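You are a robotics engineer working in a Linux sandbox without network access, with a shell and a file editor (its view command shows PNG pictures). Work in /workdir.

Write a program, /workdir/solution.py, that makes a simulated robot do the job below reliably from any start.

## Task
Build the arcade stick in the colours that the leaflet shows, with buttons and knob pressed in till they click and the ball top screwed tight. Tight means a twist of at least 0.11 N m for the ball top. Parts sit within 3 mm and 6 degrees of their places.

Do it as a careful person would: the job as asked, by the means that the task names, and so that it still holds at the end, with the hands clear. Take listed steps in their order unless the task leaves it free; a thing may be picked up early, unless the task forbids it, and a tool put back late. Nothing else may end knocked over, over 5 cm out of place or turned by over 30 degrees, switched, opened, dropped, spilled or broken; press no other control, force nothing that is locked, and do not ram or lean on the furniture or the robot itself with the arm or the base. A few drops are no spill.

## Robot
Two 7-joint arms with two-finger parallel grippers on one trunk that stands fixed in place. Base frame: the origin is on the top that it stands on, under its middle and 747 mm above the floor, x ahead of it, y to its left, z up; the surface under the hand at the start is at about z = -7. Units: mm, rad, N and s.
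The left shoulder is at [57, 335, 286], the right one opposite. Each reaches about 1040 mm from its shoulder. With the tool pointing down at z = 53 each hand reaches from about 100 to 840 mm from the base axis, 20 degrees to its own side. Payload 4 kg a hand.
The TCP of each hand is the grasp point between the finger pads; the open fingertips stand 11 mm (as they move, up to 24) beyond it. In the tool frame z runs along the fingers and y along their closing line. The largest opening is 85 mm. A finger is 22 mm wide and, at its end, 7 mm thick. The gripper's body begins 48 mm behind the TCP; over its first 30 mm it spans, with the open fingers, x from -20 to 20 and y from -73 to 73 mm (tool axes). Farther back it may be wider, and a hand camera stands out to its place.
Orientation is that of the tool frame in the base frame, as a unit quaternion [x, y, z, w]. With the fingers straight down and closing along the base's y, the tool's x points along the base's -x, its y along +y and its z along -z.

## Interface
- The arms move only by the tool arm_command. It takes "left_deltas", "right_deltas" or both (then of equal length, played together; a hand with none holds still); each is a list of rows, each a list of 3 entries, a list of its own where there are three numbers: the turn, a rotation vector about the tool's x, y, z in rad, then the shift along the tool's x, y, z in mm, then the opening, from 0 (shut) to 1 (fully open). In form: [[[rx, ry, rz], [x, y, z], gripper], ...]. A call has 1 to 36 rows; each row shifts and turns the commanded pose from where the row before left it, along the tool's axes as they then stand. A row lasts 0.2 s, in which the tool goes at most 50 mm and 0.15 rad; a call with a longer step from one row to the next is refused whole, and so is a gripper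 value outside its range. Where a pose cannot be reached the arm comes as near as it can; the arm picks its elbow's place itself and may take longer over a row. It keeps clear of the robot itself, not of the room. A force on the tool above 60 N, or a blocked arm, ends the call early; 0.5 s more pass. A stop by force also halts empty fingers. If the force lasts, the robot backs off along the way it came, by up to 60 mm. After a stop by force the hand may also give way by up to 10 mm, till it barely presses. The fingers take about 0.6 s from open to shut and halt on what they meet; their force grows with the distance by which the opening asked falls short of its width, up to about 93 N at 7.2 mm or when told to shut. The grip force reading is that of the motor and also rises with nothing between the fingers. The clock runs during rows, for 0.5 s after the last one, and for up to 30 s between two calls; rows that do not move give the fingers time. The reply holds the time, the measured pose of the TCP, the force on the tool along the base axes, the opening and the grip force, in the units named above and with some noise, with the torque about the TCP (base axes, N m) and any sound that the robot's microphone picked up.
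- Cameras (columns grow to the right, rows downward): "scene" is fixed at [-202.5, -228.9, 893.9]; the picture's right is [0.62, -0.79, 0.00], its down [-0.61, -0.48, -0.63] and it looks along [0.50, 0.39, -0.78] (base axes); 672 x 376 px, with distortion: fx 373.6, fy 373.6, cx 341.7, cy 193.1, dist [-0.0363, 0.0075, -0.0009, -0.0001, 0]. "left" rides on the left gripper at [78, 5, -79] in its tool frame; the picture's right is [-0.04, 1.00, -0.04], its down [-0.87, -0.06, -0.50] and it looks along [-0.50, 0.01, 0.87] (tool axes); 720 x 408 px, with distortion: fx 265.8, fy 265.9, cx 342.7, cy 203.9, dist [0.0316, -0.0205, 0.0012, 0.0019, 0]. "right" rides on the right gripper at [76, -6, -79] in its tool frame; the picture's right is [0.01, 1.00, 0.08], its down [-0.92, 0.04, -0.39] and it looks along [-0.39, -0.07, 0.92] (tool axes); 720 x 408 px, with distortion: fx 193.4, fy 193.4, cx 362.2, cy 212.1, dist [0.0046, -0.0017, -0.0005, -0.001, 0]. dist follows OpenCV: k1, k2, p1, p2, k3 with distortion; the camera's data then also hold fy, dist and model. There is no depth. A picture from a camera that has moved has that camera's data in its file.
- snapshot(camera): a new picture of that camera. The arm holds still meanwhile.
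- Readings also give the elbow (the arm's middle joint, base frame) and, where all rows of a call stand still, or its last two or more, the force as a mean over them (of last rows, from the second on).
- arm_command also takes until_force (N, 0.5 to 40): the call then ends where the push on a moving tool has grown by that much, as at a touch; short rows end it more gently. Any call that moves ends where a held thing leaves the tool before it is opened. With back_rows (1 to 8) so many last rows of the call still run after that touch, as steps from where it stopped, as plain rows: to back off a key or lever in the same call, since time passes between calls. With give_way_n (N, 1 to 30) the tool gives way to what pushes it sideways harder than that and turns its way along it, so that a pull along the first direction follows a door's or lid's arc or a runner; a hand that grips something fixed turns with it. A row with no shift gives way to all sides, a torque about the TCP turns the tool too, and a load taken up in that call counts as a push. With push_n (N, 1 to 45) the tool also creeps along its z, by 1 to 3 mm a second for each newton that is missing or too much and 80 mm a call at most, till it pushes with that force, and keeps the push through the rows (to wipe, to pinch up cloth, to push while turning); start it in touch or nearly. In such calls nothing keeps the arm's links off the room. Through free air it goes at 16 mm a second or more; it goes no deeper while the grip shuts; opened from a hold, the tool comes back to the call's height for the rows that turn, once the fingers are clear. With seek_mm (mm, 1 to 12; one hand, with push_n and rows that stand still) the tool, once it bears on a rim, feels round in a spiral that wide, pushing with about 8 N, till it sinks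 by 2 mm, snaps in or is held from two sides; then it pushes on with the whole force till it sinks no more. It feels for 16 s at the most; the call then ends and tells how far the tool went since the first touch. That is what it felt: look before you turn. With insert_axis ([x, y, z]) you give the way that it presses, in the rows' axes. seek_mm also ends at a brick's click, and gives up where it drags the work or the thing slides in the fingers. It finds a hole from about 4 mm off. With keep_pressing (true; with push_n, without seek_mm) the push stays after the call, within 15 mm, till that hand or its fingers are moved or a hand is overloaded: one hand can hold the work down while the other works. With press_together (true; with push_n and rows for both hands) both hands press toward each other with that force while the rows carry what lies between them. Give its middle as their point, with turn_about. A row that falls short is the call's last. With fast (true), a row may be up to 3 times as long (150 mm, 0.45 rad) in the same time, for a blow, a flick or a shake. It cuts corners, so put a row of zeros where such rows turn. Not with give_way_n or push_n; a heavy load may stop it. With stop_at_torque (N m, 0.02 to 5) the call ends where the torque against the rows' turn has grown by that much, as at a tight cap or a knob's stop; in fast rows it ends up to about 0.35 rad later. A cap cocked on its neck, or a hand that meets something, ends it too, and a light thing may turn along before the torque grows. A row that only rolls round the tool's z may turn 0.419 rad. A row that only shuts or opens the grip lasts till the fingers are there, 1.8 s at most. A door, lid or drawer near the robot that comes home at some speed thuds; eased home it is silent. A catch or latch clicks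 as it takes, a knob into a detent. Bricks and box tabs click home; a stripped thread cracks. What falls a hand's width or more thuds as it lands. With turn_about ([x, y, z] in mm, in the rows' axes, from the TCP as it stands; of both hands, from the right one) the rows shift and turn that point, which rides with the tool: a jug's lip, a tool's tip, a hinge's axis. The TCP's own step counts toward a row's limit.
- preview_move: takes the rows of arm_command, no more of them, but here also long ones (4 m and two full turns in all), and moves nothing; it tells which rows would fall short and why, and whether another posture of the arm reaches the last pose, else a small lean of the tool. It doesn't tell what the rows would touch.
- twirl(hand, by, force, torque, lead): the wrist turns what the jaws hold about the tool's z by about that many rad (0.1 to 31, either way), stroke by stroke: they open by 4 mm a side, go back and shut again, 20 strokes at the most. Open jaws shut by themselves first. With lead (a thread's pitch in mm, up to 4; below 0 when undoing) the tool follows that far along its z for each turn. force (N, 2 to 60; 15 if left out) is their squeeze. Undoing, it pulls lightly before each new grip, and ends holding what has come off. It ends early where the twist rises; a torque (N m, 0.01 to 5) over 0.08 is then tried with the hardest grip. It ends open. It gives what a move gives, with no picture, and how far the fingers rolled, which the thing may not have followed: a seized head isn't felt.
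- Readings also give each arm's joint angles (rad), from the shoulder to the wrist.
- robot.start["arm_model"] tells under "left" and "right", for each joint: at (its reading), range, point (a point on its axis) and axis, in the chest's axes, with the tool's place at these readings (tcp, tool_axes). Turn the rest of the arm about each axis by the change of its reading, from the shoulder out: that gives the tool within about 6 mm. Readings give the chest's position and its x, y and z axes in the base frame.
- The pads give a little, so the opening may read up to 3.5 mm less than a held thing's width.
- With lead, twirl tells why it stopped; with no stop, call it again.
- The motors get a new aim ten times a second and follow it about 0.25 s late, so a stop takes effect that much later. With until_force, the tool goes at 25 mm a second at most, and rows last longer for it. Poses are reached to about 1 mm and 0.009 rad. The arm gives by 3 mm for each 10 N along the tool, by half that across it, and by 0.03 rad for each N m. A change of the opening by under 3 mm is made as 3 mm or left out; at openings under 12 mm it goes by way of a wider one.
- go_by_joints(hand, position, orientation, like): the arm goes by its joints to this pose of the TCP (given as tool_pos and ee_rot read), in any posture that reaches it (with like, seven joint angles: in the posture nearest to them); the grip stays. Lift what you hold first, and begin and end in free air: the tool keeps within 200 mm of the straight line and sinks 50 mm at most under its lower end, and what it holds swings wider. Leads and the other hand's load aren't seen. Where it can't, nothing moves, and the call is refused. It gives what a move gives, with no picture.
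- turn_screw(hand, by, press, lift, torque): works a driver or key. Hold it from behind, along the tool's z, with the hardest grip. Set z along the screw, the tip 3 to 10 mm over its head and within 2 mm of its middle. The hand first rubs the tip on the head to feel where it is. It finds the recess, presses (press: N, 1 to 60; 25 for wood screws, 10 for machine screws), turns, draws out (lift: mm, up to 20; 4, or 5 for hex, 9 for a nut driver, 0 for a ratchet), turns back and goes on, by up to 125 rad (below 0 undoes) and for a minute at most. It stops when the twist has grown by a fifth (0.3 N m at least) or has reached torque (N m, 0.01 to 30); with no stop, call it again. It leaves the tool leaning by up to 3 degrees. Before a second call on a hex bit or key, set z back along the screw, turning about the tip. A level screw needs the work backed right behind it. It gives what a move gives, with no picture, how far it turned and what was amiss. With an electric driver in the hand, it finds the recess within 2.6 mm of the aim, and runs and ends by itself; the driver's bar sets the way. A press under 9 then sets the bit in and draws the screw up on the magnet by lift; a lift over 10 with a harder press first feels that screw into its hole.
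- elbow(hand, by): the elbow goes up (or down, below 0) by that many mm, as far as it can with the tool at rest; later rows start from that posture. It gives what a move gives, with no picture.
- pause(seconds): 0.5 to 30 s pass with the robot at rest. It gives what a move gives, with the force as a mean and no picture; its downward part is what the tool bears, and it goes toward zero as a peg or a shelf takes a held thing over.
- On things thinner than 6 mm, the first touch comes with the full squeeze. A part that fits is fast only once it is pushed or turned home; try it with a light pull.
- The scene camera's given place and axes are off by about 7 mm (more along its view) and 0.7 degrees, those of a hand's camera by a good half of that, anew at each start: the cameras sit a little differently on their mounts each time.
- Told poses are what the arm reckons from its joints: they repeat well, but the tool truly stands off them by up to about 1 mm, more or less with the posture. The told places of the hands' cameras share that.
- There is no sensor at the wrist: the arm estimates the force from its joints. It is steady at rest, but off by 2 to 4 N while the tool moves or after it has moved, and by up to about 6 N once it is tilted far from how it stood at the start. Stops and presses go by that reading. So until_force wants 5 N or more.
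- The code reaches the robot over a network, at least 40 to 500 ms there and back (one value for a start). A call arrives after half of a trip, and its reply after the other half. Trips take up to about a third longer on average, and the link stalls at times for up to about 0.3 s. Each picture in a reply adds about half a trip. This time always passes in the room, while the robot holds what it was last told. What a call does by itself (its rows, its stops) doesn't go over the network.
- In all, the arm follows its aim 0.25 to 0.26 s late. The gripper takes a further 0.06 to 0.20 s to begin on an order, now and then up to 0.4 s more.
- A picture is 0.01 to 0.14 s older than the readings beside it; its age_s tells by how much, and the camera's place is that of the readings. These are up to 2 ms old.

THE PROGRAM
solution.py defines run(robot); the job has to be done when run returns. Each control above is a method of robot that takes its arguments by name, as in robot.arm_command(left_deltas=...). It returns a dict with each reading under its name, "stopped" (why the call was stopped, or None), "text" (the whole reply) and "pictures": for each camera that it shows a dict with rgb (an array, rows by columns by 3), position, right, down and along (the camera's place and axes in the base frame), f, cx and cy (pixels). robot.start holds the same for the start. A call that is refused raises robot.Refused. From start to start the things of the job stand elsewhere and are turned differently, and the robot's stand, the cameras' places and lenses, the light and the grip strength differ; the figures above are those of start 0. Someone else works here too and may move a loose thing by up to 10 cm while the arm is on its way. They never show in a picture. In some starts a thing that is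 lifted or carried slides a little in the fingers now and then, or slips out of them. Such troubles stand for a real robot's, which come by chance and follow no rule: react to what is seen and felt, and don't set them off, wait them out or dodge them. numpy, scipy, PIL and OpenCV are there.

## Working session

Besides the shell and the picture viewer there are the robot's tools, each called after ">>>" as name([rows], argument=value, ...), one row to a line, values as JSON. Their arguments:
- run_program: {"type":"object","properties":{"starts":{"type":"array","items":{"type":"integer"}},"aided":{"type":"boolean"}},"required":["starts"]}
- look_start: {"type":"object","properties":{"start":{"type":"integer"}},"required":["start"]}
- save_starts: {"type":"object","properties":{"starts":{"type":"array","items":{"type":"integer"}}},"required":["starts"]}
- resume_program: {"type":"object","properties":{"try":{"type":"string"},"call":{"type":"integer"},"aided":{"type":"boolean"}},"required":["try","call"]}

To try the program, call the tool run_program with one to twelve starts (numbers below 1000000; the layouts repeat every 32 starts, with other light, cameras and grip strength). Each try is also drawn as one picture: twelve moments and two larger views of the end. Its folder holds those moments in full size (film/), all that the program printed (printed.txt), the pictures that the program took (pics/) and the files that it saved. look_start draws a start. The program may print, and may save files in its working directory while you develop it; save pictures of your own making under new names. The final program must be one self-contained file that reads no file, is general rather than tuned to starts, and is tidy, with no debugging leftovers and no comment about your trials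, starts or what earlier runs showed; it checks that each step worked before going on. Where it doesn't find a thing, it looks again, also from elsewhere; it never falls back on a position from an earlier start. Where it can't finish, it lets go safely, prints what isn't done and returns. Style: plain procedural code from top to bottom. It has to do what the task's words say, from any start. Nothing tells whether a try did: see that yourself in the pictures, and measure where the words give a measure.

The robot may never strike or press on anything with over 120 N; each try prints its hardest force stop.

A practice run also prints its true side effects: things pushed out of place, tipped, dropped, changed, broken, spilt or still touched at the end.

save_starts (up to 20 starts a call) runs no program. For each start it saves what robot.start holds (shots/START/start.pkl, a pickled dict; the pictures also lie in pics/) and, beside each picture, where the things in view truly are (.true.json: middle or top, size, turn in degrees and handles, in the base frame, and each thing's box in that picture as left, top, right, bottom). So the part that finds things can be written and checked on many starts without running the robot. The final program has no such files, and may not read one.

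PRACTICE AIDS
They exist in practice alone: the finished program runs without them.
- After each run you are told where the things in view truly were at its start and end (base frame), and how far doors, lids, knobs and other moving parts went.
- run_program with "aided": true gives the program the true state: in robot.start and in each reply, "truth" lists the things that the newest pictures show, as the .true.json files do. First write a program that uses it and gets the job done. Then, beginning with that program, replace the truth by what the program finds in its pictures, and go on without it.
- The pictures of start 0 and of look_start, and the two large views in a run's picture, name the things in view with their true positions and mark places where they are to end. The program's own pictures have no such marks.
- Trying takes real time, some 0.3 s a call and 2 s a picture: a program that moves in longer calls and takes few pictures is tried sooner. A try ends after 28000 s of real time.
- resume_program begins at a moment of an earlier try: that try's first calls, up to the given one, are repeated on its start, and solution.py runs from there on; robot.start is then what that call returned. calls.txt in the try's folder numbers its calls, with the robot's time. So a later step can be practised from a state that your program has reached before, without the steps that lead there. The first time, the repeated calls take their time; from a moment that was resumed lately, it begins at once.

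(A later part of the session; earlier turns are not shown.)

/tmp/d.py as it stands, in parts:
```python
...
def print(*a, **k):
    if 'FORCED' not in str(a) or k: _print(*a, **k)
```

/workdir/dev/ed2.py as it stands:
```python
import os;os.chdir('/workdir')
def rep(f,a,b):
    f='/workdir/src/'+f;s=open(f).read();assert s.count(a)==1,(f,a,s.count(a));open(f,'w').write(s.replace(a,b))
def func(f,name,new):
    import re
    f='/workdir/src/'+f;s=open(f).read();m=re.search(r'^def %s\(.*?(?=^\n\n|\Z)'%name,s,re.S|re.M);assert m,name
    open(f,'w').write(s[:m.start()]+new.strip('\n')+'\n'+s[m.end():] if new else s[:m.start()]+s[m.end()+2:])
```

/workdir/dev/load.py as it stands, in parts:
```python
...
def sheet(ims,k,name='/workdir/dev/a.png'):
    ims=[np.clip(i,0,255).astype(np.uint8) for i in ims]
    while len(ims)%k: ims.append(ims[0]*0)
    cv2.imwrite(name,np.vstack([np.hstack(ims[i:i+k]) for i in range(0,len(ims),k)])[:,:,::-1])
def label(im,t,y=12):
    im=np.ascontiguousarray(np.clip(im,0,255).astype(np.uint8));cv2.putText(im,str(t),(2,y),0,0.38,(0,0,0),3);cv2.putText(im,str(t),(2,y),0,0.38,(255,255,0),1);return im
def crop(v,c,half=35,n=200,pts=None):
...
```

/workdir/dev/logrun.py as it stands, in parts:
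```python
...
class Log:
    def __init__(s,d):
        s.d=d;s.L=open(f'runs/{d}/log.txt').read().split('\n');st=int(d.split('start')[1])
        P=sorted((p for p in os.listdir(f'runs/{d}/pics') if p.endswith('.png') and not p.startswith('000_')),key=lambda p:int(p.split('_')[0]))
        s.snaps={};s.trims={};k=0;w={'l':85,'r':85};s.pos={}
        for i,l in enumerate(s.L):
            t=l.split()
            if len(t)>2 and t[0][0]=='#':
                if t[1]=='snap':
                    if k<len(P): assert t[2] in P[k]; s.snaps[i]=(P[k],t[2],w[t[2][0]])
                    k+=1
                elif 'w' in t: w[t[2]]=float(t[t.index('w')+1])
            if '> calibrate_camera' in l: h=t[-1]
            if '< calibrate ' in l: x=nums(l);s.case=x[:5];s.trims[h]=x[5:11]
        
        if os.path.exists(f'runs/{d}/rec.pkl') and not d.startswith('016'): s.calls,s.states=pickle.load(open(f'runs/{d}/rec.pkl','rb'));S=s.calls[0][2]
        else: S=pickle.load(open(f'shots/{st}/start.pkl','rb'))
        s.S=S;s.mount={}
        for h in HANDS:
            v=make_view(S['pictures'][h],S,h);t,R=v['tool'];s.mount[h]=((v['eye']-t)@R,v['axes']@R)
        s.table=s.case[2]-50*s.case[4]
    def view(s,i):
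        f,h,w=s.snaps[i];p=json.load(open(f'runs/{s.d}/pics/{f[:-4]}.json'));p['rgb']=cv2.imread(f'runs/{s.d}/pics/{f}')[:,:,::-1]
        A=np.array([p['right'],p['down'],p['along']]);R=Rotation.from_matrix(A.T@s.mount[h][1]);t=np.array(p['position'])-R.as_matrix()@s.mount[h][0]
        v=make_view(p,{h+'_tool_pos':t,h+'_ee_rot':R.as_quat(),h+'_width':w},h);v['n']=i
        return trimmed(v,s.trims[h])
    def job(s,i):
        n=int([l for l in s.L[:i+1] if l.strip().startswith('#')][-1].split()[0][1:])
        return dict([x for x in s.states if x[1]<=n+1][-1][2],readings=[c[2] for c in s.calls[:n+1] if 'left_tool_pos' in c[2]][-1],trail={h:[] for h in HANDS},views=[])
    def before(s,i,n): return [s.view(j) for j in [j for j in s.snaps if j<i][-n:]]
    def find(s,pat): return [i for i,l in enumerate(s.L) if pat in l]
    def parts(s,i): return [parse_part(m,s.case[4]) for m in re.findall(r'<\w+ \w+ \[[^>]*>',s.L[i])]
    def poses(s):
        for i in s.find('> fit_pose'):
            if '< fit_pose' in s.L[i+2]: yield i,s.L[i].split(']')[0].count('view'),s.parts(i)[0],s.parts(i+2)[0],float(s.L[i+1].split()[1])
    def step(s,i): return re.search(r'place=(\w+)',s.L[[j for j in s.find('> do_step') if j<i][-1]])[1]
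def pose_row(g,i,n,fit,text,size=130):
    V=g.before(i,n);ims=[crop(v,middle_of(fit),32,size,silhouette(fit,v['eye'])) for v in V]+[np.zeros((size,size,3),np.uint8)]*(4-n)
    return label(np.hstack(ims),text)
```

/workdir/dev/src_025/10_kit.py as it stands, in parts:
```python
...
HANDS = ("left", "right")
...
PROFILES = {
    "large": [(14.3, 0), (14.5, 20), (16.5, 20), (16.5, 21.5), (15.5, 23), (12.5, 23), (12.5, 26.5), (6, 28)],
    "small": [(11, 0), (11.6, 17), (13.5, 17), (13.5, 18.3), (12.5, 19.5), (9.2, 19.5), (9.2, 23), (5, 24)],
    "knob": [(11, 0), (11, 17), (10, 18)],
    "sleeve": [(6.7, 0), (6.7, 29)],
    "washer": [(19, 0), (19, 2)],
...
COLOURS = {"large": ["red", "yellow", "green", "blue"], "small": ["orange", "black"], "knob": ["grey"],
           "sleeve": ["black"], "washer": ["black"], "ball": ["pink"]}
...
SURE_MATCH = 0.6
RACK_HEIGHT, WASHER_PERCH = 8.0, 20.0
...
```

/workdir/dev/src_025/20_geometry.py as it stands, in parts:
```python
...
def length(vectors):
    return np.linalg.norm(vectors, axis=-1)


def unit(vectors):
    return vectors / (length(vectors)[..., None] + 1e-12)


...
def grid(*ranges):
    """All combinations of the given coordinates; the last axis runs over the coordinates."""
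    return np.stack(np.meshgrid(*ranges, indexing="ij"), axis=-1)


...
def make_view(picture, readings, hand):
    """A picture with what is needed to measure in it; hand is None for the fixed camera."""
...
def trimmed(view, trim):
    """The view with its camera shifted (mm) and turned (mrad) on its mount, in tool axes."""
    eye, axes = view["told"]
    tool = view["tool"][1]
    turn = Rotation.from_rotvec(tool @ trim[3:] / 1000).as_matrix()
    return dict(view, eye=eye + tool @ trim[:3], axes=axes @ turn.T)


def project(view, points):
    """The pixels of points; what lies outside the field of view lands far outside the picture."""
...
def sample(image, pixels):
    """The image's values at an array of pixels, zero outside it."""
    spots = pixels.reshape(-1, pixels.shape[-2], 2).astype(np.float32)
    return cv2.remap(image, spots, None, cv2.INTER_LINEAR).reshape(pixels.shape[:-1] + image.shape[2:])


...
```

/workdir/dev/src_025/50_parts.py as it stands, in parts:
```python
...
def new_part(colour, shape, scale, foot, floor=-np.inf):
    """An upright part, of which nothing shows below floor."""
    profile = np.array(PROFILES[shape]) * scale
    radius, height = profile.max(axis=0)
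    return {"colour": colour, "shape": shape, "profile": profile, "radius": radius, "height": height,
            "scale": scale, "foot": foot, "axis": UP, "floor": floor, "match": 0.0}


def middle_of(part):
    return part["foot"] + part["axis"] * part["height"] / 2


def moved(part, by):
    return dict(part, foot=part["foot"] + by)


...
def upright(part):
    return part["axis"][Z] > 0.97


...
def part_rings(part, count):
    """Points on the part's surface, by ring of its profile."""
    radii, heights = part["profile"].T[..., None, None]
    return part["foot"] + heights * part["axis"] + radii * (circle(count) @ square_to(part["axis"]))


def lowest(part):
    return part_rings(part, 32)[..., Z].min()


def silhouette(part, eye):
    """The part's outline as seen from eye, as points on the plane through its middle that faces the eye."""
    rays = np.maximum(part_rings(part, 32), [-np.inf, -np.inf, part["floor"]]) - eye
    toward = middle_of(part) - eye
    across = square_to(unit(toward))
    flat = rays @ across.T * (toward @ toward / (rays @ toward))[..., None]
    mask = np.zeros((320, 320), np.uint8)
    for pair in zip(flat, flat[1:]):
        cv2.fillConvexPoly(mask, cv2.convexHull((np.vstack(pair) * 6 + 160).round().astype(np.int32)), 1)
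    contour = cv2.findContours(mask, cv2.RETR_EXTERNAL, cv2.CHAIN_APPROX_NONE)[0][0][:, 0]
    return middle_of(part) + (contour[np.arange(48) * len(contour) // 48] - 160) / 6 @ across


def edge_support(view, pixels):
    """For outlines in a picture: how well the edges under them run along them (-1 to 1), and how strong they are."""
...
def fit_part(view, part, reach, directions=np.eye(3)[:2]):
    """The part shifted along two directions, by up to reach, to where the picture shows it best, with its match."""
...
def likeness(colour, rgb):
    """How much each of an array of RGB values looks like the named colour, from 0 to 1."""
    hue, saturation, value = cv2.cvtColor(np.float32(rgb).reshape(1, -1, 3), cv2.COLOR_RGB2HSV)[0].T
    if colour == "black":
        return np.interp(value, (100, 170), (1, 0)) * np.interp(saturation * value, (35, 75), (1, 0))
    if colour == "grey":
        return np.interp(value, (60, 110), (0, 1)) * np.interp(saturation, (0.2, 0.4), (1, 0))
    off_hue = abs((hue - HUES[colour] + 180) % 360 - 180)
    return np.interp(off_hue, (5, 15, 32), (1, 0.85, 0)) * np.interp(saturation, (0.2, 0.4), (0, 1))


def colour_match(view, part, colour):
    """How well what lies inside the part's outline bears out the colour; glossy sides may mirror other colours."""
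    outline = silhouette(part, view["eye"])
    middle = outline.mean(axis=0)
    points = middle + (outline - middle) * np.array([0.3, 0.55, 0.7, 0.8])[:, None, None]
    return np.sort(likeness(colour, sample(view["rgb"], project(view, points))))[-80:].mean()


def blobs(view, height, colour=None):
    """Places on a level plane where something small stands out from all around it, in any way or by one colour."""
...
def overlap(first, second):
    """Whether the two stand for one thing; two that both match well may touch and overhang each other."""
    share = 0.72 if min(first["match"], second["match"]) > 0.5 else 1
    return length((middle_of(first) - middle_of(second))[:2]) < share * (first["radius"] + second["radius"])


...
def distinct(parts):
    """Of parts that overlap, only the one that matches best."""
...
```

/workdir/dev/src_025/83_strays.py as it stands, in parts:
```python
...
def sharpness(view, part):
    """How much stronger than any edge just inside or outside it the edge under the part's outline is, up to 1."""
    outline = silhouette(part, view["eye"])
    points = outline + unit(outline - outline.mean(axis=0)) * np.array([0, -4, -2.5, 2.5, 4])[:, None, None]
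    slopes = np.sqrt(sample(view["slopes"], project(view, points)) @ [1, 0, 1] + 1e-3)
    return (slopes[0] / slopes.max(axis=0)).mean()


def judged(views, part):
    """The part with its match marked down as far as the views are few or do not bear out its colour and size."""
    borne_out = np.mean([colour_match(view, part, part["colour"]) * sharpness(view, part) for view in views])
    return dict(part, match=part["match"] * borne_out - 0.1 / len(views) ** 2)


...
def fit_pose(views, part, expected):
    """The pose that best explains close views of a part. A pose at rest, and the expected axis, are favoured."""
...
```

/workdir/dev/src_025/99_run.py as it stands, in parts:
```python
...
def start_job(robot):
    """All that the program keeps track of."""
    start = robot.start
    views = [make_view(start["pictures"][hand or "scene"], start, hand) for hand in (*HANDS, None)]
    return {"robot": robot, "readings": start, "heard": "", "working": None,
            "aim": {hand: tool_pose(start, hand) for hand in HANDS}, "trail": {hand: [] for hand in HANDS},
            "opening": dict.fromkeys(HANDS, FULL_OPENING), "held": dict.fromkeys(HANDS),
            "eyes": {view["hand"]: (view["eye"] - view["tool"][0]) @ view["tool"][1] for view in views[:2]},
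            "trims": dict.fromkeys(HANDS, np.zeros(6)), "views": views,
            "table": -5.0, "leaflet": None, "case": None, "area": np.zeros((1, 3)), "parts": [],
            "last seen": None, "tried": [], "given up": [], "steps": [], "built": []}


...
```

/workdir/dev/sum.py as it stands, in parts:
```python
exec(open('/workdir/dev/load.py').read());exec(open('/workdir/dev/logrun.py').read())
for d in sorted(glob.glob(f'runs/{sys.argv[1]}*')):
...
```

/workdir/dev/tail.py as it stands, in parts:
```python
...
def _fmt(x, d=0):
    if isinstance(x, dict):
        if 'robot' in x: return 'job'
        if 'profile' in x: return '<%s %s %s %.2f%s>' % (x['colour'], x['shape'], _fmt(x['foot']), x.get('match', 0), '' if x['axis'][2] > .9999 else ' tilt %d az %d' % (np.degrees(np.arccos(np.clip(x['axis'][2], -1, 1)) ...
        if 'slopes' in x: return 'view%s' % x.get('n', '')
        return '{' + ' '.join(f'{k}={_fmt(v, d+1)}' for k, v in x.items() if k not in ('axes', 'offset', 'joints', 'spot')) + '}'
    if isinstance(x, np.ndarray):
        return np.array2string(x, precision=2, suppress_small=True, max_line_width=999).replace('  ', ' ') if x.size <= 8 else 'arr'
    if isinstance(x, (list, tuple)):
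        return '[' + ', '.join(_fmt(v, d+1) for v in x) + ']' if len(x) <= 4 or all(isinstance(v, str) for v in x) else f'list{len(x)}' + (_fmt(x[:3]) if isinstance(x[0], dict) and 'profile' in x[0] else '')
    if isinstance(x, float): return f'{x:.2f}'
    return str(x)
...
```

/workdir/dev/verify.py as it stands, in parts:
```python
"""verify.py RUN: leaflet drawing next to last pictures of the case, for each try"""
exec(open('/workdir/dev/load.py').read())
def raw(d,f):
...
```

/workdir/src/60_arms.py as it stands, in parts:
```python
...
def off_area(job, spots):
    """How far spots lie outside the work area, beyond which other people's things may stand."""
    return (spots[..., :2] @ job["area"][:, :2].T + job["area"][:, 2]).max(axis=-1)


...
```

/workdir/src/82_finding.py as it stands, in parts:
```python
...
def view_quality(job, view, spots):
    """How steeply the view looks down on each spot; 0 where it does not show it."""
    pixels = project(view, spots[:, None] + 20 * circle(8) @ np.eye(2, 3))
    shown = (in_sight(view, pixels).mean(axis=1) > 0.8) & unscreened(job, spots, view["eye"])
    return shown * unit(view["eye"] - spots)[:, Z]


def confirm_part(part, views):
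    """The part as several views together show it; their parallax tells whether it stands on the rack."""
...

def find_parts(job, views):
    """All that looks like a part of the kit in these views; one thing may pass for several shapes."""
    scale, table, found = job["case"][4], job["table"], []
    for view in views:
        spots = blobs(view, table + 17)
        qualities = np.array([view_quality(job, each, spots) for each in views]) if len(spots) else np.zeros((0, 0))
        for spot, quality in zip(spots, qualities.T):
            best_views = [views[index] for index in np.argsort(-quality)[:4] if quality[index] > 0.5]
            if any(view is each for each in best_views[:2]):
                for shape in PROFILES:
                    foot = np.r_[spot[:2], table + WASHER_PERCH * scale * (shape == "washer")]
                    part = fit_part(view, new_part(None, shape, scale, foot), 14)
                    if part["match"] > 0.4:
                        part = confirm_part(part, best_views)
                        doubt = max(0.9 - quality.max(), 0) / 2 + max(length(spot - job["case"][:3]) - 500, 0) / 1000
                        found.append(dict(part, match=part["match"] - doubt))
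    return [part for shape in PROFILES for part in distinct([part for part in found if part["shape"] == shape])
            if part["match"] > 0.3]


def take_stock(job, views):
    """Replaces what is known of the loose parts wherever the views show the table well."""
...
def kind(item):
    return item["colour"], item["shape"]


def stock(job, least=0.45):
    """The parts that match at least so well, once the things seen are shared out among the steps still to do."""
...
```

View /workdir/dev/a.png

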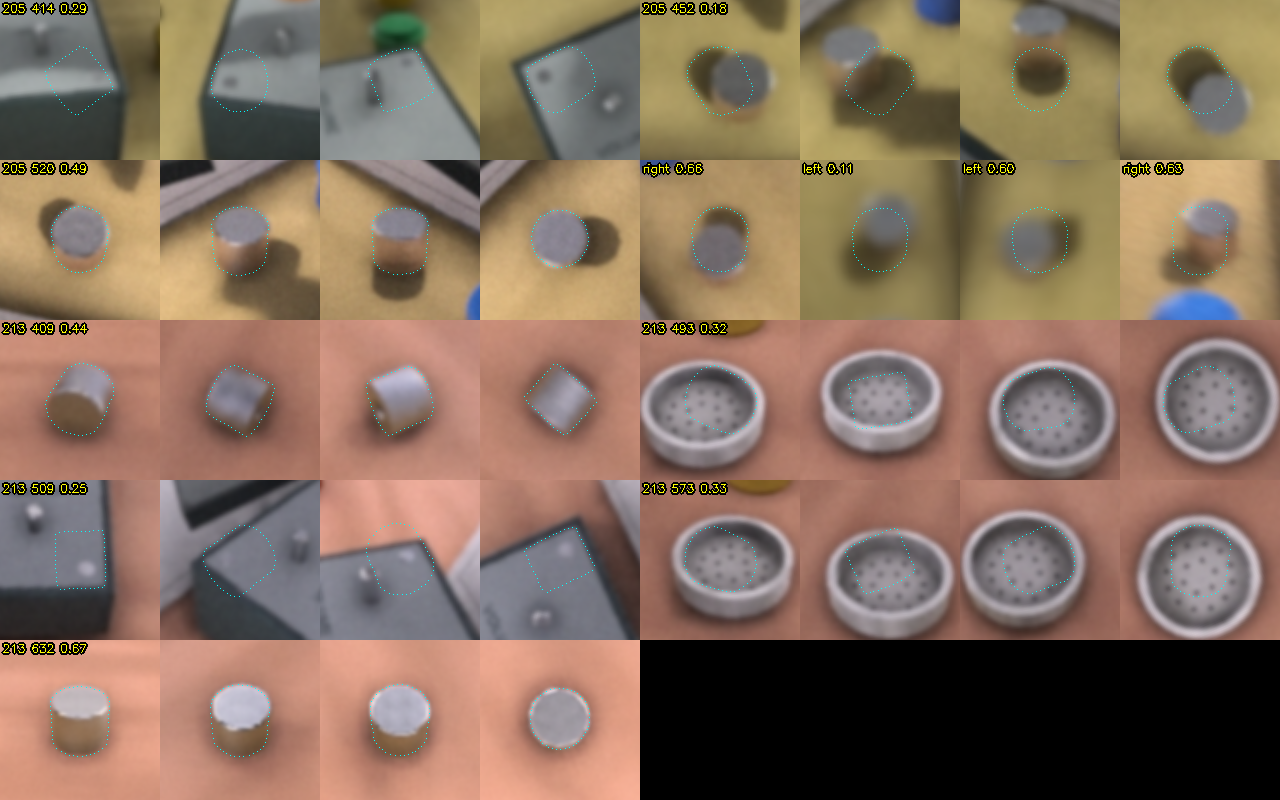

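```bash
cd /workdir && ls runs | sed 's/_start.*//' | uniq -c | tail -12 | tr '\n' ' '; cat > dev/t.py <<'EOF'
exec(open('dev/load.py').read()); exec(open('dev/logrun.py').read())
old=silhouette
def new(part,eye):
    if part['shape']=='knob' and abs(part['axis'][Z])>0.97: part=dict(part,floor=middle_of(part)[Z]+part['height']/2-2)
    return old(part,eye)
ims=[]
for d in sorted(glob.glob('runs/017*')+glob.glob('runs/024*')+glob.glob('runs/025*')):
    g=Log(d[5:]);I=[i for i in g.find('> pick') if 'knob' in g.L[i]]
    if not I: continue
    i=I[0];p=g.parts(i)[0];k=[j for j in g.snaps if j>i][0];v=g.view(k);job=g.job(g.find('> do_step')[0])
    V=[g.view(j) for j in g.snaps if j<g.find('> calibrate_camera')[0]]
    silhouette=new;f=fit_part(v,dict(p,foot=np.r_[p['foot'][:2],g.table]),7)
    silhouette=old;f0=fit_part(v,dict(p,foot=np.r_[p['foot'][:2],g.table]),7)
    q=np.array([view_quality(job,w,middle_of(f)[None])[0] for w in V]);B=[V[j] for j in np.argsort(-q)[:4] if q[j]>.5]
    c0=confirm_part(f,B);silhouette=new;c=confirm_part(f,B)
    print(d[5:],'close %.2f -> %.2f d %.1f'%(f0['match'],f['match'],length(f['foot']-f0['foot'])),'| survey %.2f -> %.2f'%(c0['match'],c['match']),'off %.1f %.1f'%(length(c0['foot']-f['foot']),length(c['foot']-f['foot'])))
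    ims.append(label(crop(v,middle_of(f),25,110,new(f,v['eye'])),d[14:]))
sheet(ims,11)
EOF
python3 dev/t.py
```

```text
      1 014       1 015       6 016      12 017       1 018       1 019       6 020       1 021       3 022       3 023      10 024      12 025 017_start103 close 0.79 -> 0.90 d 0.0 | survey 0.68 -> 0.89 off 2.7 1.6
017_start111 close 0.91 -> 0.97 d 1.4 | survey 0.65 -> 0.91 off 0.8 0.3
017_start129 close 0.79 -> 0.88 d 0.3 | survey 0.65 -> 0.73 off 0.5 8.5
017_start143 close 0.78 -> 0.97 d 0.4 | survey 0.79 -> 0.92 off 0.6 0.3
017_start145 close 0.94 -> 0.94 d 0.3 | survey 0.51 -> 0.87 off 1.4 1.7
017_start146 close 0.76 -> 0.95 d 0.3 | survey 0.60 -> 0.89 off 8.1 0.8
017_start148 close 0.69 -> 0.89 d 0.8 | survey 0.75 -> 0.86 off 1.6 1.3
017_start149 close 0.76 -> 0.92 d 0.2 | survey 0.74 -> 0.88 off 0.4 1.2
017_start154 close 0.84 -> 0.98 d 0.9 | survey 0.71 -> 0.91 off 8.0 0.5
017_start155 close 0.71 -> 0.91 d 0.4 | survey 0.73 -> 0.81 off 0.9 0.7
017_start97 close 0.79 -> 0.93 d 0.0 | survey 0.76 -> 0.90 off 1.2 0.3
017_start98 close 0.83 -> 0.96 d 0.4 | survey 0.72 -> 0.90 off 0.6 0.9
024_start40 close 0.67 -> 0.95 d 0.3 | survey 0.71 -> 0.88 off 1.6 1.4
024_start42 close 0.64 -> 0.82 d 1.0 | survey 0.74 -> 0.78 off 1.0 0.5
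024_start45 close 0.83 -> 0.97 d 0.6 | survey 0.75 -> 0.85 off 0.5 0.3
024_start46 close 0.68 -> 0.86 d 0.4 | survey 0.65 -> 0.76 off 0.8 0.7
024_start48 close 0.86 -> 0.95 d 0.6 | survey 0.80 -> 0.90 off 0.2 0.7
024_start50 close 0.77 -> 0.95 d 0.2 | survey 0.69 -> 0.90 off 2.3 1.0
024_start51 close 0.63 -> 0.63 d 0.3 | survey 0.72 -> 0.74 off 0.3 0.7
024_start54 close 0.74 -> 0.87 d 3.2 | survey 0.69 -> 0.80 off 0.4 0.3
024_start56 close 0.74 -> 0.92 d 4.6 | survey 0.66 -> 0.88 off 1.3 0.7
025_start200 close 0.74 -> 0.94 d 3.8 | survey 0.74 -> 0.90 off 0.7 0.4
025_start202 close 0.70 -> 0.97 d 0.6 | survey 0.77 -> 0.91 off 0.2 0.6
025_start203 close 0.91 -> 0.91 d 0.0 | survey 0.79 -> 0.84 off 0.7 0.7
025_start205 close 0.67 -> 0.66 d 7.6 | survey 0.62 -> 0.59 off 1.9 0.9
025_start206 close 0.70 -> 0.96 d 0.4 | survey 0.63 -> 0.87 off 8.3 0.1
025_start209 close 0.72 -> 0.92 d 0.2 | survey 0.67 -> 0.84 off 0.7 0.2
025_start210 close 0.67 -> 0.87 d 0.4 | survey 0.67 -> 0.82 off 0.8 0.5
025_start213 close 0.85 -> 0.90 d 0.2 | survey 0.71 -> 0.87 off 1.1 0.7
025_start215 close 0.82 -> 0.94 d 0.4 | survey 0.77 -> 0.86 off 0.6 0.5
025_start220 close 0.71 -> 0.94 d 0.2 | survey 0.80 -> 0.91 off 1.4 0.7
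025_start221 close 0.76 -> 0.94 d 0.2 | survey 0.75 -> 0.83 off 0.9 0.6
025_start223 close 0.79 -> 0.95 d 0.0 | survey 0.65 -> 0.84 off 0.5 0.8
```

View /workdir/dev/a.png

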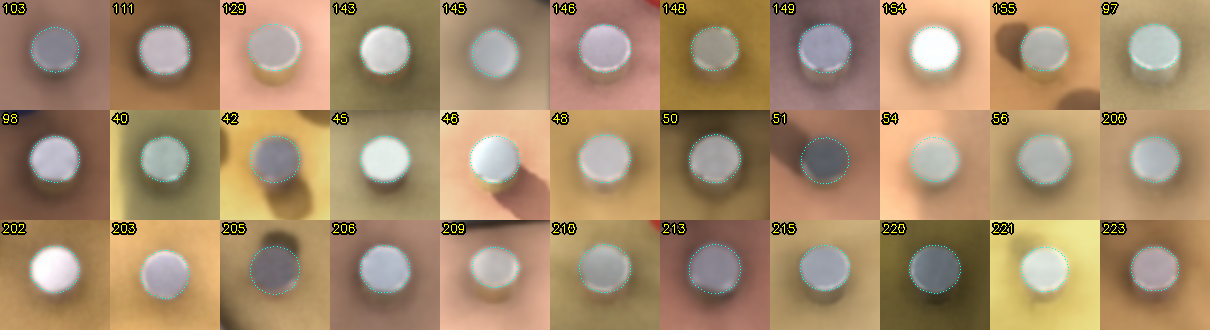

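```bash
cd /workdir && cat > dev/e.py <<'EOF'
exec(open('dev/ed2.py').read())
rep('50_parts.py','''    """The part's outline as seen from eye, as points on the plane through its middle that faces the eye."""
    rays = np.maximum(part_rings(part, 32), [-np.inf, -np.inf, part["floor"]]) - eye
''','''    """The part's outline as seen from eye, as points on the plane through its middle that faces the eye.

    The side of a standing knob mirrors the table, so only its top counts.
    """
    mirroring = part["shape"] == "knob" and abs(part["axis"][Z]) > 0.97
    floor = middle_of(part)[Z] + part["height"] / 2 - 2 if mirroring else part["floor"]
    rays = np.maximum(part_rings(part, 32), [-np.inf, -np.inf, floor]) - eye
''')
rep('50_parts.py','np.interp(value, (60, 110), (0, 1))','np.interp(value, (50, 95), (0, 1))')
func('82_finding.py','confirm_part','''
def confirm_part(part, views, racks):
    """The part as several views together show it; near a rack, their parallax tells whether it stands on that."""
    fits = [fit_part(view, part, 8) for view in views]
    feet, matches = np.array([fit["foot"] for fit in fits]), np.array([fit["match"] for fit in fits])
    rays = np.array([view["eye"] for view in views]) - feet
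    weights = np.maximum(matches, 0.01) ** 4
    options = []
    for rise, doubt in [(0, 0)] + [(RACK_HEIGHT, 2)] * any(25 < length(rack - part["foot"]) < 120 for rack in racks):
        raised = feet + rise * rays / rays[:, Z:]
        foot = np.average(raised, axis=0, weights=weights)
        options.append((np.average(length(raised - foot) ** 2, weights=weights) + doubt, foot))
    spread, foot = min(options, key=lambda option: option[0])
    return dict(part, foot=foot, match=(np.sort(matches)[-3:].sum() + 0.15) / (min(len(fits), 3) + 0.3) - spread / 100)
''')
func('82_finding.py','find_parts','''
def things_in(job, views):
    """Spots where something stands, each with the view that found it, the best views of it, and how doubtful it is."""
    things = []
    for view in views:
        spots = blobs(view, job["table"] + 17)
        qualities = np.array([view_quality(job, each, spots) for each in views]) if len(spots) else np.zeros((0, 0))
        for spot, quality in zip(spots, qualities.T):
            best_views = [views[index] for index in np.argsort(-quality)[:4] if quality[index] > 0.5]
            if any(view is each for each in best_views[:2]):
                doubt = max(0.9 - quality.max(), 0) / 2 + max(length(spot - job["case"][:3]) - 500, 0) / 1000
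                things.append((spot, view, best_views, doubt))
    return things


def find_parts(job, views):
    """All that looks like a part of the kit in these views; one thing may pass for several shapes.

    The washer is sought first: it perches on a rack, on which other parts may stand too.
    """
    scale, things, found = job["case"][4], things_in(job, views), []
    for shape in sorted(PROFILES, key=lambda shape: shape != "washer"):
        height, fits = job["table"] + WASHER_PERCH * scale * (shape == "washer"), []
        for spot, view, best_views, doubt in things:
            part = fit_part(view, new_part(None, shape, scale, np.r_[spot[:2], height]), 14)
            if part["match"] > 0.4:
                part = confirm_part(part, best_views, job["racks"])
                fits.append(dict(part, match=part["match"] - doubt))
        found += [part for part in distinct(fits) if part["match"] > 0.3]
        if shape == "washer":
            job["racks"] += [part["foot"] for part in found if part["match"] > SURE_MATCH]
    return found
''')
rep('99_run.py','''"area": np.zeros((1, 3)), "parts": [],''','''"area": np.zeros((1, 3)), "racks": [], "parts": [],''')
EOF
python3 dev/e.py; cat > dev/t.py <<'EOF'
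exec(open('dev/load.py').read()); exec(open('dev/logrun.py').read())
D=sorted(glob.glob('runs/017*')+glob.glob('runs/024*')+glob.glob('runs/025*'))[int(sys.argv[1])::2]
for d in D:
    g=Log(d[5:]);job=g.job(g.find('> do_step')[0]);old=stock(job)
    V=[trimmed(make_view(g.S['pictures'][h],g.S,h),g.trims[h]) for h in HANDS]+[g.view(j) for j in g.snaps if j<g.find('> calibrate_camera')[0]]
    job.update(parts=[],racks=[]);take_stock(job,V);S=stock(job)
    K=sorted([p['match'] for p in job['parts'] if p['shape']=='knob'])[::-1]
    print(d[5:],len(old),len(S),'racks',len(job['racks']),'knobs',np.round(K[:3],2),'rack',[p['shape'] for p in S if p['shape']!='washer' and p['foot'][2]>job['table']+4],'diff',[(p['shape'],p['foot'].round(),round(float(p['match']),2)) for p in S if not any(kind(o)==kind(p) and length(o['foot']-p['foot'])<5 for o in old)],flush=True)
EOF
(python3 dev/t.py 0 > dev/o0.txt 2>&1 & python3 dev/t.py 1 > dev/o1.txt 2>&1; wait); cat dev/o0.txt dev/o1.txt
```

```text
017_start103 18 18 racks 2 knobs [0.89 0.5  0.38] rack [] diff []
017_start129 18 18 racks 1 knobs [0.74 0.61 0.34] rack [] diff []
017_start145 17 18 racks 1 knobs [0.84 0.54 0.49] rack [] diff [('knob', array([ 31., 248.,  -5.]), 0.84)]
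017_start148 18 18 racks 1 knobs [0.88 0.74 0.51] rack [] diff []
017_start154 18 18 racks 1 knobs [0.91 0.49 0.36] rack [] diff []
017_start97 18 18 racks 1 knobs [0.89 0.34 0.34] rack [] diff []
024_start40 18 18 racks 1 knobs [0.88 0.42 0.41] rack [] diff []
024_start45 18 18 racks 1 knobs [0.89 0.41 0.4 ] rack [] diff []
024_start48 18 18 racks 1 knobs [0.9  0.42 0.3 ] rack [] diff []
024_start51 18 18 racks 1 knobs [0.75 0.39] rack [] diff []
024_start54 17 17 racks 1 knobs [0.8  0.6  0.53] rack [] diff []
025_start200 18 18 racks 1 knobs [0.9  0.35] rack [] diff []
025_start203 18 18 racks 1 knobs [0.83 0.62 0.57] rack [] diff []
025_start206 18 18 racks 1 knobs [0.87 0.54 0.42] rack [] diff []
025_start210 18 18 racks 1 knobs [0.87 0.3 ] rack [] diff []
025_start215 18 18 racks 1 knobs [0.86 0.7  0.57] rack [] diff []
025_start221 18 18 racks 1 knobs [0.83 0.5  0.3 ] rack [] diff []
017_start111 18 18 racks 1 knobs [0.91 0.64 0.37] rack [] diff []
017_start143 18 18 racks 1 knobs [0.91 0.58 0.54] rack [] diff []
017_start146 18 18 racks 1 knobs [0.9  0.47 0.41] rack [] diff []
017_start149 18 18 racks 1 knobs [0.87 0.42 0.37] rack ['ball'] diff []
017_start155 18 18 racks 1 knobs [0.84 0.4  0.32] rack [] diff []
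017_start98 18 18 racks 1 knobs [0.91 0.47 0.42] rack [] diff []
024_start42 18 18 racks 1 knobs [0.77 0.45 0.39] rack [] diff []
024_start46 18 17 racks 1 knobs [0.45 0.42 0.36] rack [] diff []
024_start50 18 18 racks 1 knobs [0.91 0.55 0.31] rack [] diff []
024_start53 18 18 racks 2 knobs [0.91 0.53 0.45] rack ['ball'] diff []
024_start56 18 18 racks 1 knobs [0.88 0.52 0.37] rack [] diff []
025_start202 18 18 racks 1 knobs [0.92 0.43 0.4 ] rack [] diff []
025_start205 17 17 racks 1 knobs [0.45] rack [] diff []
025_start209 18 18 racks 1 knobs [0.82 0.64 0.55] rack [] diff []
025_start213 18 18 racks 2 knobs [0.87 0.5 ] rack ['ball'] diff []
025_start220 18 18 racks 1 knobs [0.9  0.59] rack [] diff []
025_start223 18 18 racks 2 knobs [0.88] rack [] diff []
```

```bash
cd /workdir && cat > dev/e.py <<'EOF'
exec(open('dev/ed2.py').read())
func('50_parts.py','fit_part','''
def filling(view, pixels, colours):
    """How well one of the colours fills each outline, from 0.3 to 1; this tells a part from its shadow."""
    inside = sample(view["rgb"], 0.6 * pixels[:, ::3] + 0.4 * pixels.mean(axis=1, keepdims=True))
    shares = [likeness(colour, inside).reshape(len(pixels), -1).mean(axis=1) for colour in colours]
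    return np.minimum(0.3 + np.max(shares, axis=0), 1)


def fit_part(view, part, reach):
    """The part shifted sideways by up to reach to where the picture shows it best, with its colour and match."""
    colours = [part["colour"]] if part["colour"] else COLOURS[part["shape"]]
    for span in (reach, reach / 5):
        shifts = grid(*[np.linspace(-span, span, 15)] * 2, [0]).reshape(-1, 3)
        outlines = project(view, silhouette(part, view["eye"]) + shifts[:, None])
        match, strength = edge_support(view, outlines)
        best = (strength * filling(view, outlines, colours)).argmax()
        part = moved(part, shifts[best])
    share, colour = max((colour_match(view, part, colour), colour) for colour in colours)
    return dict(part, colour=colour, match=match[best] * share)
''')
EOF
grep -n "fit_part(" src/*.py | cut -c1-150; python3 dev/e.py; cat >> dev/t.py <<'EOF'
    for p in sorted([p for p in job['parts'] if p['shape']=='knob'],key=match_of)[:-1]:
        if p['match']>0.53:
            w=max(V,key=lambda w:view_quality(job,w,middle_of(p)[None])[0])
            cv2.imwrite('/tmp/fk_%s_%d.png'%(d[14:],p['foot'][1]),label(label(crop(w,middle_of(p),45,140,silhouette(p,w['eye'])),'%s %.2f area %d'%(d[14:],p['match'],off_area(job,p['foot']))),p['foot'][:2].round(),135)[:,:,::-1])
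EOF
rm -f /tmp/fk_*; (python3 dev/t.py 0 > dev/o0.txt 2>&1 & python3 dev/t.py 1 > dev/o1.txt 2>&1; wait); cat dev/o0.txt dev/o1.txt | grep -v "18 18.*diff ..$"; python3 -c "
exec(open('dev/load.py').read());sheet([cv2.imread(f)[:,:,::-1] for f in sorted(glob.glob('/tmp/fk_*'))],8)"
```

```text
src/50_parts.py:76:def fit_part(view, part, reach, directions=np.eye(3)[:2]):
src/82_finding.py:21:    fits = [fit_part(view, part, 8) for view in views]
src/82_finding.py:57:            part = fit_part(view, new_part(None, shape, scale, np.r_[spot[:2], height]), 14)
src/84_planning.py:96:    seen = fit_part(look(job, hand), part, 7 if upright(part) else 2) if way["sighted"] else part
src/84_planning.py:204:        seen = fit_part(view, part, 4)
017_start145 17 18 racks 1 knobs [0.84 0.6  0.46] rack [] diff [('knob', array([ 31., 248.,  -5.]), 0.84)]
024_start54 17 17 racks 1 knobs [0.8  0.6  0.51] rack [] diff []
025_start205 17 18 racks 1 knobs [0.64 0.45] rack [] diff [('knob', array([471., 222.,  -8.]), 0.64)]
```

View /workdir/dev/a.png

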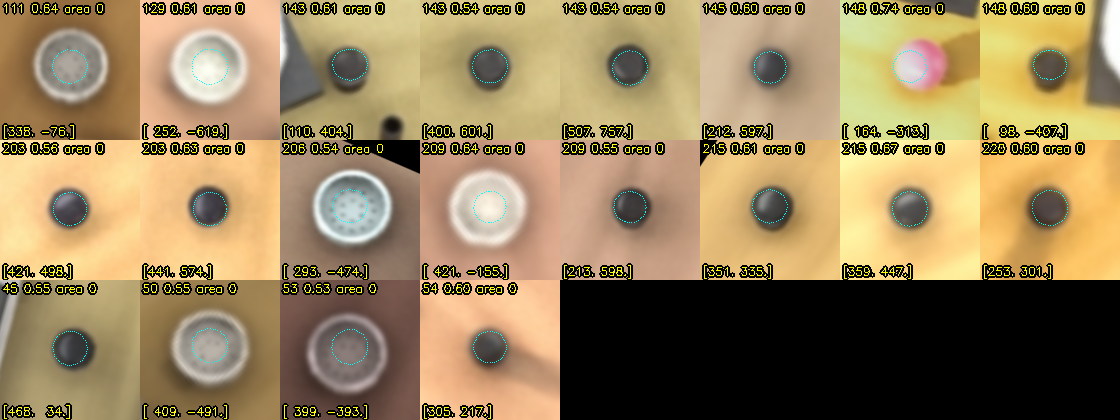

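```bash
cd /workdir && cat > dev/t1.py <<'EOF'
exec(open('dev/load.py').read()); exec(open('dev/logrun.py').read())
def sharp2(view, part):
    outline = silhouette(part, view["eye"])
    points = outline + unit(outline - outline.mean(axis=0)) * np.array([0, -4, -2.5, 2.5, 4,7,10,13])[:, None, None]
    slopes = np.sqrt(sample(view["slopes"], project(view, points)) @ [1, 0, 1] + 1e-3)
    return (slopes[0] / slopes.max(axis=0)).mean()
D=sorted(glob.glob('runs/017*')+glob.glob('runs/024*')+glob.glob('runs/025*'))[int(sys.argv[1])::2];R=[]
for d in D:
    g=Log(d[5:]);job=g.job(g.find('> do_step')[0])
    V=[trimmed(make_view(g.S['pictures'][h],g.S,h),g.trims[h]) for h in HANDS]+[g.view(j) for j in g.snaps if j<g.find('> calibrate_camera')[0]]
    job.update(parts=[],racks=[]);take_stock(job,V);S=stock(job)
    for p in job['parts']:
        w=max(V,key=lambda w:view_quality(job,w,middle_of(p)[None])[0]);f=fit_part(w,p,4)
        R.append((d[14:],kind(p),'true' if any(p is s for s in S) else 'guise' if any(overlap(p,s) for s in S) else 'false',p['match'],sharpness(w,f),sharp2(w,f),p['foot']))
pickle.dump(R,open(f'/tmp/r{sys.argv[1]}.pkl','wb'))
EOF
(python3 dev/t1.py 0 & python3 dev/t1.py 1; wait); python3 - <<'EOF'
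import pickle,numpy as np
np.set_printoptions(precision=2,suppress=True,linewidth=170)
R=pickle.load(open('/tmp/r0.pkl','rb'))+pickle.load(open('/tmp/r1.pkl','rb'))
for k in sorted(set(r[1] for r in R)):
    for t in ('true','false'):
        A=np.array([r[3:6] for r in R if r[1]==k and r[2]==t])
        if len(A): q=[0,10,50] if t=='true' else [100,90,50];print(k,t,len(A),np.percentile(A[:,0],q),np.percentile(A[:,0]*A[:,1],q),np.percentile(A[:,0]*A[:,2],q))
EOF
```

```text
('black', 'sleeve') true 34 [0.84 0.88 0.91] [0.81 0.85 0.9 ] [0.81 0.85 0.9 ]
('black', 'sleeve') false 99 [0.57 0.49 0.4 ] [0.53 0.43 0.31] [0.53 0.42 0.29]
('black', 'small') true 136 [0.64 0.83 0.9 ] [0.63 0.82 0.9 ] [0.59 0.82 0.9 ]
('black', 'small') false 43 [0.54 0.44 0.34] [0.38 0.33 0.26] [0.37 0.29 0.23]
('black', 'washer') true 34 [0.82 0.84 0.89] [0.81 0.84 0.89] [0.75 0.8  0.89]
('black', 'washer') false 52 [0.72 0.5  0.39] [0.6  0.44 0.29] [0.58 0.4  0.26]
('blue', 'large') true 68 [0.81 0.86 0.89] [0.81 0.84 0.88] [0.79 0.84 0.88]
('green', 'large') true 68 [0.72 0.77 0.83] [0.65 0.72 0.81] [0.65 0.71 0.8 ]
('green', 'large') false 2 [0.36 0.35 0.34] [0.28 0.28 0.25] [0.27 0.26 0.23]
('grey', 'knob') true 34 [0.64 0.78 0.88] [0.59 0.75 0.88] [0.57 0.75 0.88]
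('grey', 'knob') false 34 [0.64 0.55 0.41] [0.62 0.48 0.33] [0.35 0.3  0.2 ]
('orange', 'small') true 67 [0.57 0.69 0.76] [0.41 0.54 0.68] [0.41 0.54 0.68]
('orange', 'small') false 20 [0.52 0.5  0.36] [0.4  0.34 0.28] [0.37 0.3  0.24]
('pink', 'ball') true 34 [0.66 0.72 0.8 ] [0.64 0.69 0.8 ] [0.63 0.67 0.8 ]
('red', 'large') true 68 [0.75 0.79 0.83] [0.58 0.73 0.81] [0.58 0.71 0.81]
('yellow', 'large') true 68 [0.67 0.74 0.81] [0.55 0.63 0.72] [0.55 0.63 0.72]
('yellow', 'large') false 30 [0.63 0.52 0.43] [0.63 0.45 0.33] [0.63 0.45 0.32]
```

```bash
cd /workdir && grep -n "def filling\|def things_in\|mirroring\|def sharpness\|sharpness(" src/*.py | cut -c1-160; python3 - <<'EOF'
import pickle,numpy as np
np.set_printoptions(precision=2,suppress=True,linewidth=170)
R=pickle.load(open('/tmp/r0.pkl','rb'))+pickle.load(open('/tmp/r1.pkl','rb'))
print('true', sorted((round(float(r[5]),2),r[1][0],r[0]) for r in R if r[2]=='true')[:8])
print('false>0.5', sorted((round(float(r[5]),2),r[1][1],round(float(r[3]),2),r[0],r[6][:2].round().tolist()) for r in R if r[2]=='false' and r[3]>0.52))
EOF
```

```text
src/50_parts.py:53:    mirroring = part["shape"] == "knob" and abs(part["axis"][Z]) > 0.97
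src/50_parts.py:54:    floor = middle_of(part)[Z] + part["height"] / 2 - 2 if mirroring else part["floor"]
src/50_parts.py:76:def filling(view, pixels, colours):
src/82_finding.py:34:def things_in(job, views):
src/83_strays.py:22:def sharpness(view, part):
src/83_strays.py:32:    borne_out = np.mean([colour_match(view, part, part["colour"]) * sharpness(view, part) for view in views])
true [(0.55, 'orange', '210'), (0.66, 'orange', '51'), (0.7, 'orange', '148'), (0.71, 'orange', '223'), (0.71, 'orange', '50'), (0.74, 'yellow', '205'), (0.75, 'yellow', '45'), (0.77, 'orange', '155')]
false>0.5 [(0.32, 'knob', 0.54, '206', [293.0, -474.0]), (0.33, 'knob', 0.64, '111', [338.0, -76.0]), (0.33, 'knob', 0.64, '209', [421.0, -155.0]), (0.36, 'knob', 0.55, '50', [409.0, -491.0]), (0.39, 'knob', 0.61, '129', [252.0, -619.0]), (0.47, 'knob', 0.53, '53', [399.0, -393.0]), (0.48, 'large', 0.53, '51', [280.0, -354.0]), (0.51, 'small', 0.52, '205', [277.0, -284.0]), (0.61, 'washer', 0.58, '42', [399.0, -502.0]), (0.66, 'small', 0.54, '203', [307.0, 166.0]), (0.66, 'washer', 0.59, '111', [339.0, -77.0]), (0.7, 'large', 0.54, '56', [294.0, -567.0]), (0.72, 'sleeve', 0.54, '51', [34.0, -379.0]), (0.75, 'sleeve', 0.53, '221', [-158.0, 37.0]), (0.8, 'washer', 0.72, '53', [399.0, -395.0]), (0.81, 'sleeve', 0.53, '154', [753.0, -402.0]), (0.82, 'washer', 0.56, '40', [388.0, -499.0]), (0.82, 'washer', 0.67, '213', [396.0, -396.0]), (0.9, 'sleeve', 0.57, '48', [42.0, -379.0]), (1.0, 'large', 0.63, '129', [161.0, -602.0]), (1.0, 'sleeve', 0.53, '53', [-162.0, -33.0])]
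```

```bash
cd /workdir && cat > dev/e.py <<'EOF'
exec(open('dev/ed2.py').read())
func('83_strays.py','sharpness','')
rep('50_parts.py','''def filling(view''','''def sharpness(view, part, gaps=(-4, -2.5, 2.5, 4)):
    """How strong the edge under the part's outline is against those at these gaps outside it, up to 1."""
    outline = silhouette(part, view["eye"])
    points = outline + unit(outline - outline.mean(axis=0)) * np.array([0, *gaps])[:, None, None]
    slopes = np.sqrt(sample(view["slopes"], project(view, points)) @ [1, 0, 1] + 1e-3)
    return (slopes[0] / slopes.max(axis=0)).mean()


def filling(view''')
rep('82_finding.py','''                part = confirm_part(part, best_views, job["racks"])
                fits.append(dict(part, match=part["match"] - doubt))
''','''                stands_out = min(sharpness(view, part, (4, 7, 10, 13)) / 0.6, 1)
                part = confirm_part(part, best_views, job["racks"])
                fits.append(dict(part, match=stands_out * part["match"] - doubt))
''')
EOF
python3 dev/e.py; dev/build.sh; cp dev/t.py dev/stocktest.py; sed -i '/for p in sorted(\[p for p in job/,$d' dev/stocktest.py
(python3 dev/stocktest.py 0 > dev/o0.txt 2>&1 & python3 dev/stocktest.py 1 > dev/o1.txt 2>&1; wait); cat dev/o0.txt dev/o1.txt | grep -v "18 18.*diff ..$"; cat dev/o0.txt dev/o1.txt | sed 's/.*knobs \[//; s/\].*//' | awk '{printf "%s/%s ", $1, $2}'
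```

```text
1851 solution.py
017_start145 17 18 racks 1 knobs [0.84 0.6  0.46] rack [] diff [('knob', array([ 31., 248.,  -5.]), 0.84)]
024_start54 17 17 racks 1 knobs [0.8  0.6  0.51] rack [] diff []
025_start205 17 18 racks 1 knobs [0.64 0.34] rack [] diff [('knob', array([471., 222.,  -8.]), 0.64)]
0.89/0.48 0.74/0.41 0.84/0.6 0.88/0.74 0.91/0.37 0.89/0.34 0.88/0.42 0.89/0.55 0.9/0.38 0.75/0.4 0.8/0.6 0.9/0.44 0.83/0.63 0.87/0.42 0.87/ 0.86/0.67 0.83/0.48 0.91/0.41 0.91/0.61 0.9/0.5 0.87/0.5 0.84/0.38 0.91/0.5 0.77/0.39 0.79/0.52 0.91/0.31 0.91/0.4 0.88/0.33 0.92/0.49 0.64/0.34 0.82/0.55 0.87/0.37 0.9/0.6 0.88/ 
```

```bash
cd /workdir && cat > dev/t2.py <<'EOF'
exec(open('dev/load.py').read()); exec(open('dev/logrun.py').read())
O={}
for f in sorted(glob.glob('dev/src_025/[0-9]*.py')): exec(open(f).read(),O)
ims=[];n=0
for d in sorted(glob.glob('runs/017*')+glob.glob('runs/024*')+glob.glob('runs/025*')):
    g=Log(d[5:])
    for i in g.find('> pick'):
        if i+1 not in g.snaps: continue
        p=g.parts(i)[0];v=g.view(i+1);r=7 if upright(p) else 2
        a=O['fit_part'](v,p,r);b=fit_part(v,p,r);n+=1
        if p['shape']!='knob' and (length(a['foot']-b['foot'])>0.7 or abs(a['match']-b['match'])>0.1):
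            ims+= [label(crop(v,middle_of(a),30,120,silhouette(x,v['eye'])),'%s %s %.2f'%(d[14:],t,x['match'])) for x,t in ((a,'old'),(b,'new'))]
print(n,len(ims)//2)
sheet(ims[:60] or [np.zeros((9,9,3))],10)
EOF
python3 dev/t2.py
```

```text
664 1
```

View /workdir/dev/a.png

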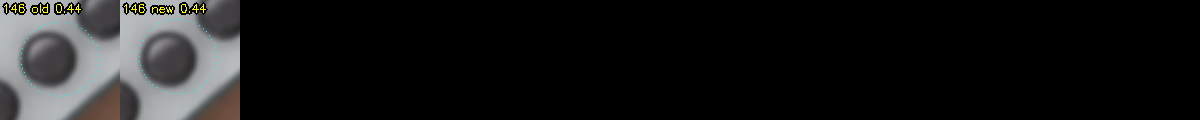

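```bash
cd /workdir && cat > dev/t2.py <<'EOF'
exec(open('dev/load.py').read()); exec(open('dev/logrun.py').read())
rows=[]
for d in sorted(glob.glob('runs/016*')+glob.glob('runs/017*')+glob.glob('runs/02[0145]*')):
    try: g=Log(d[5:])
    except Exception as e: continue
    for i,n,a,b,j in g.poses():
        if a['shape']=='knob':
            V=g.before(i,n);a['floor']=g.table if lowest(a)<g.table+30 else g.case[2]
            f=judged(V,fit_pose(V,a,np.zeros(3)));t=lambda p:np.degrees(np.arccos(np.clip(p['axis'][2],-1,1)))
            rows.append(pose_row(g,i,n,f,'%s %d old %.2f t%d new %.2f t%d dot %.1f'%(d[5:8]+d[13:],i,j,t(b),f['match'],t(f),b['axis']@f['axis']),100))
print(len(rows));sheet(rows[:33],3)
EOF
python3 dev/t2.py
```

```text
97
```

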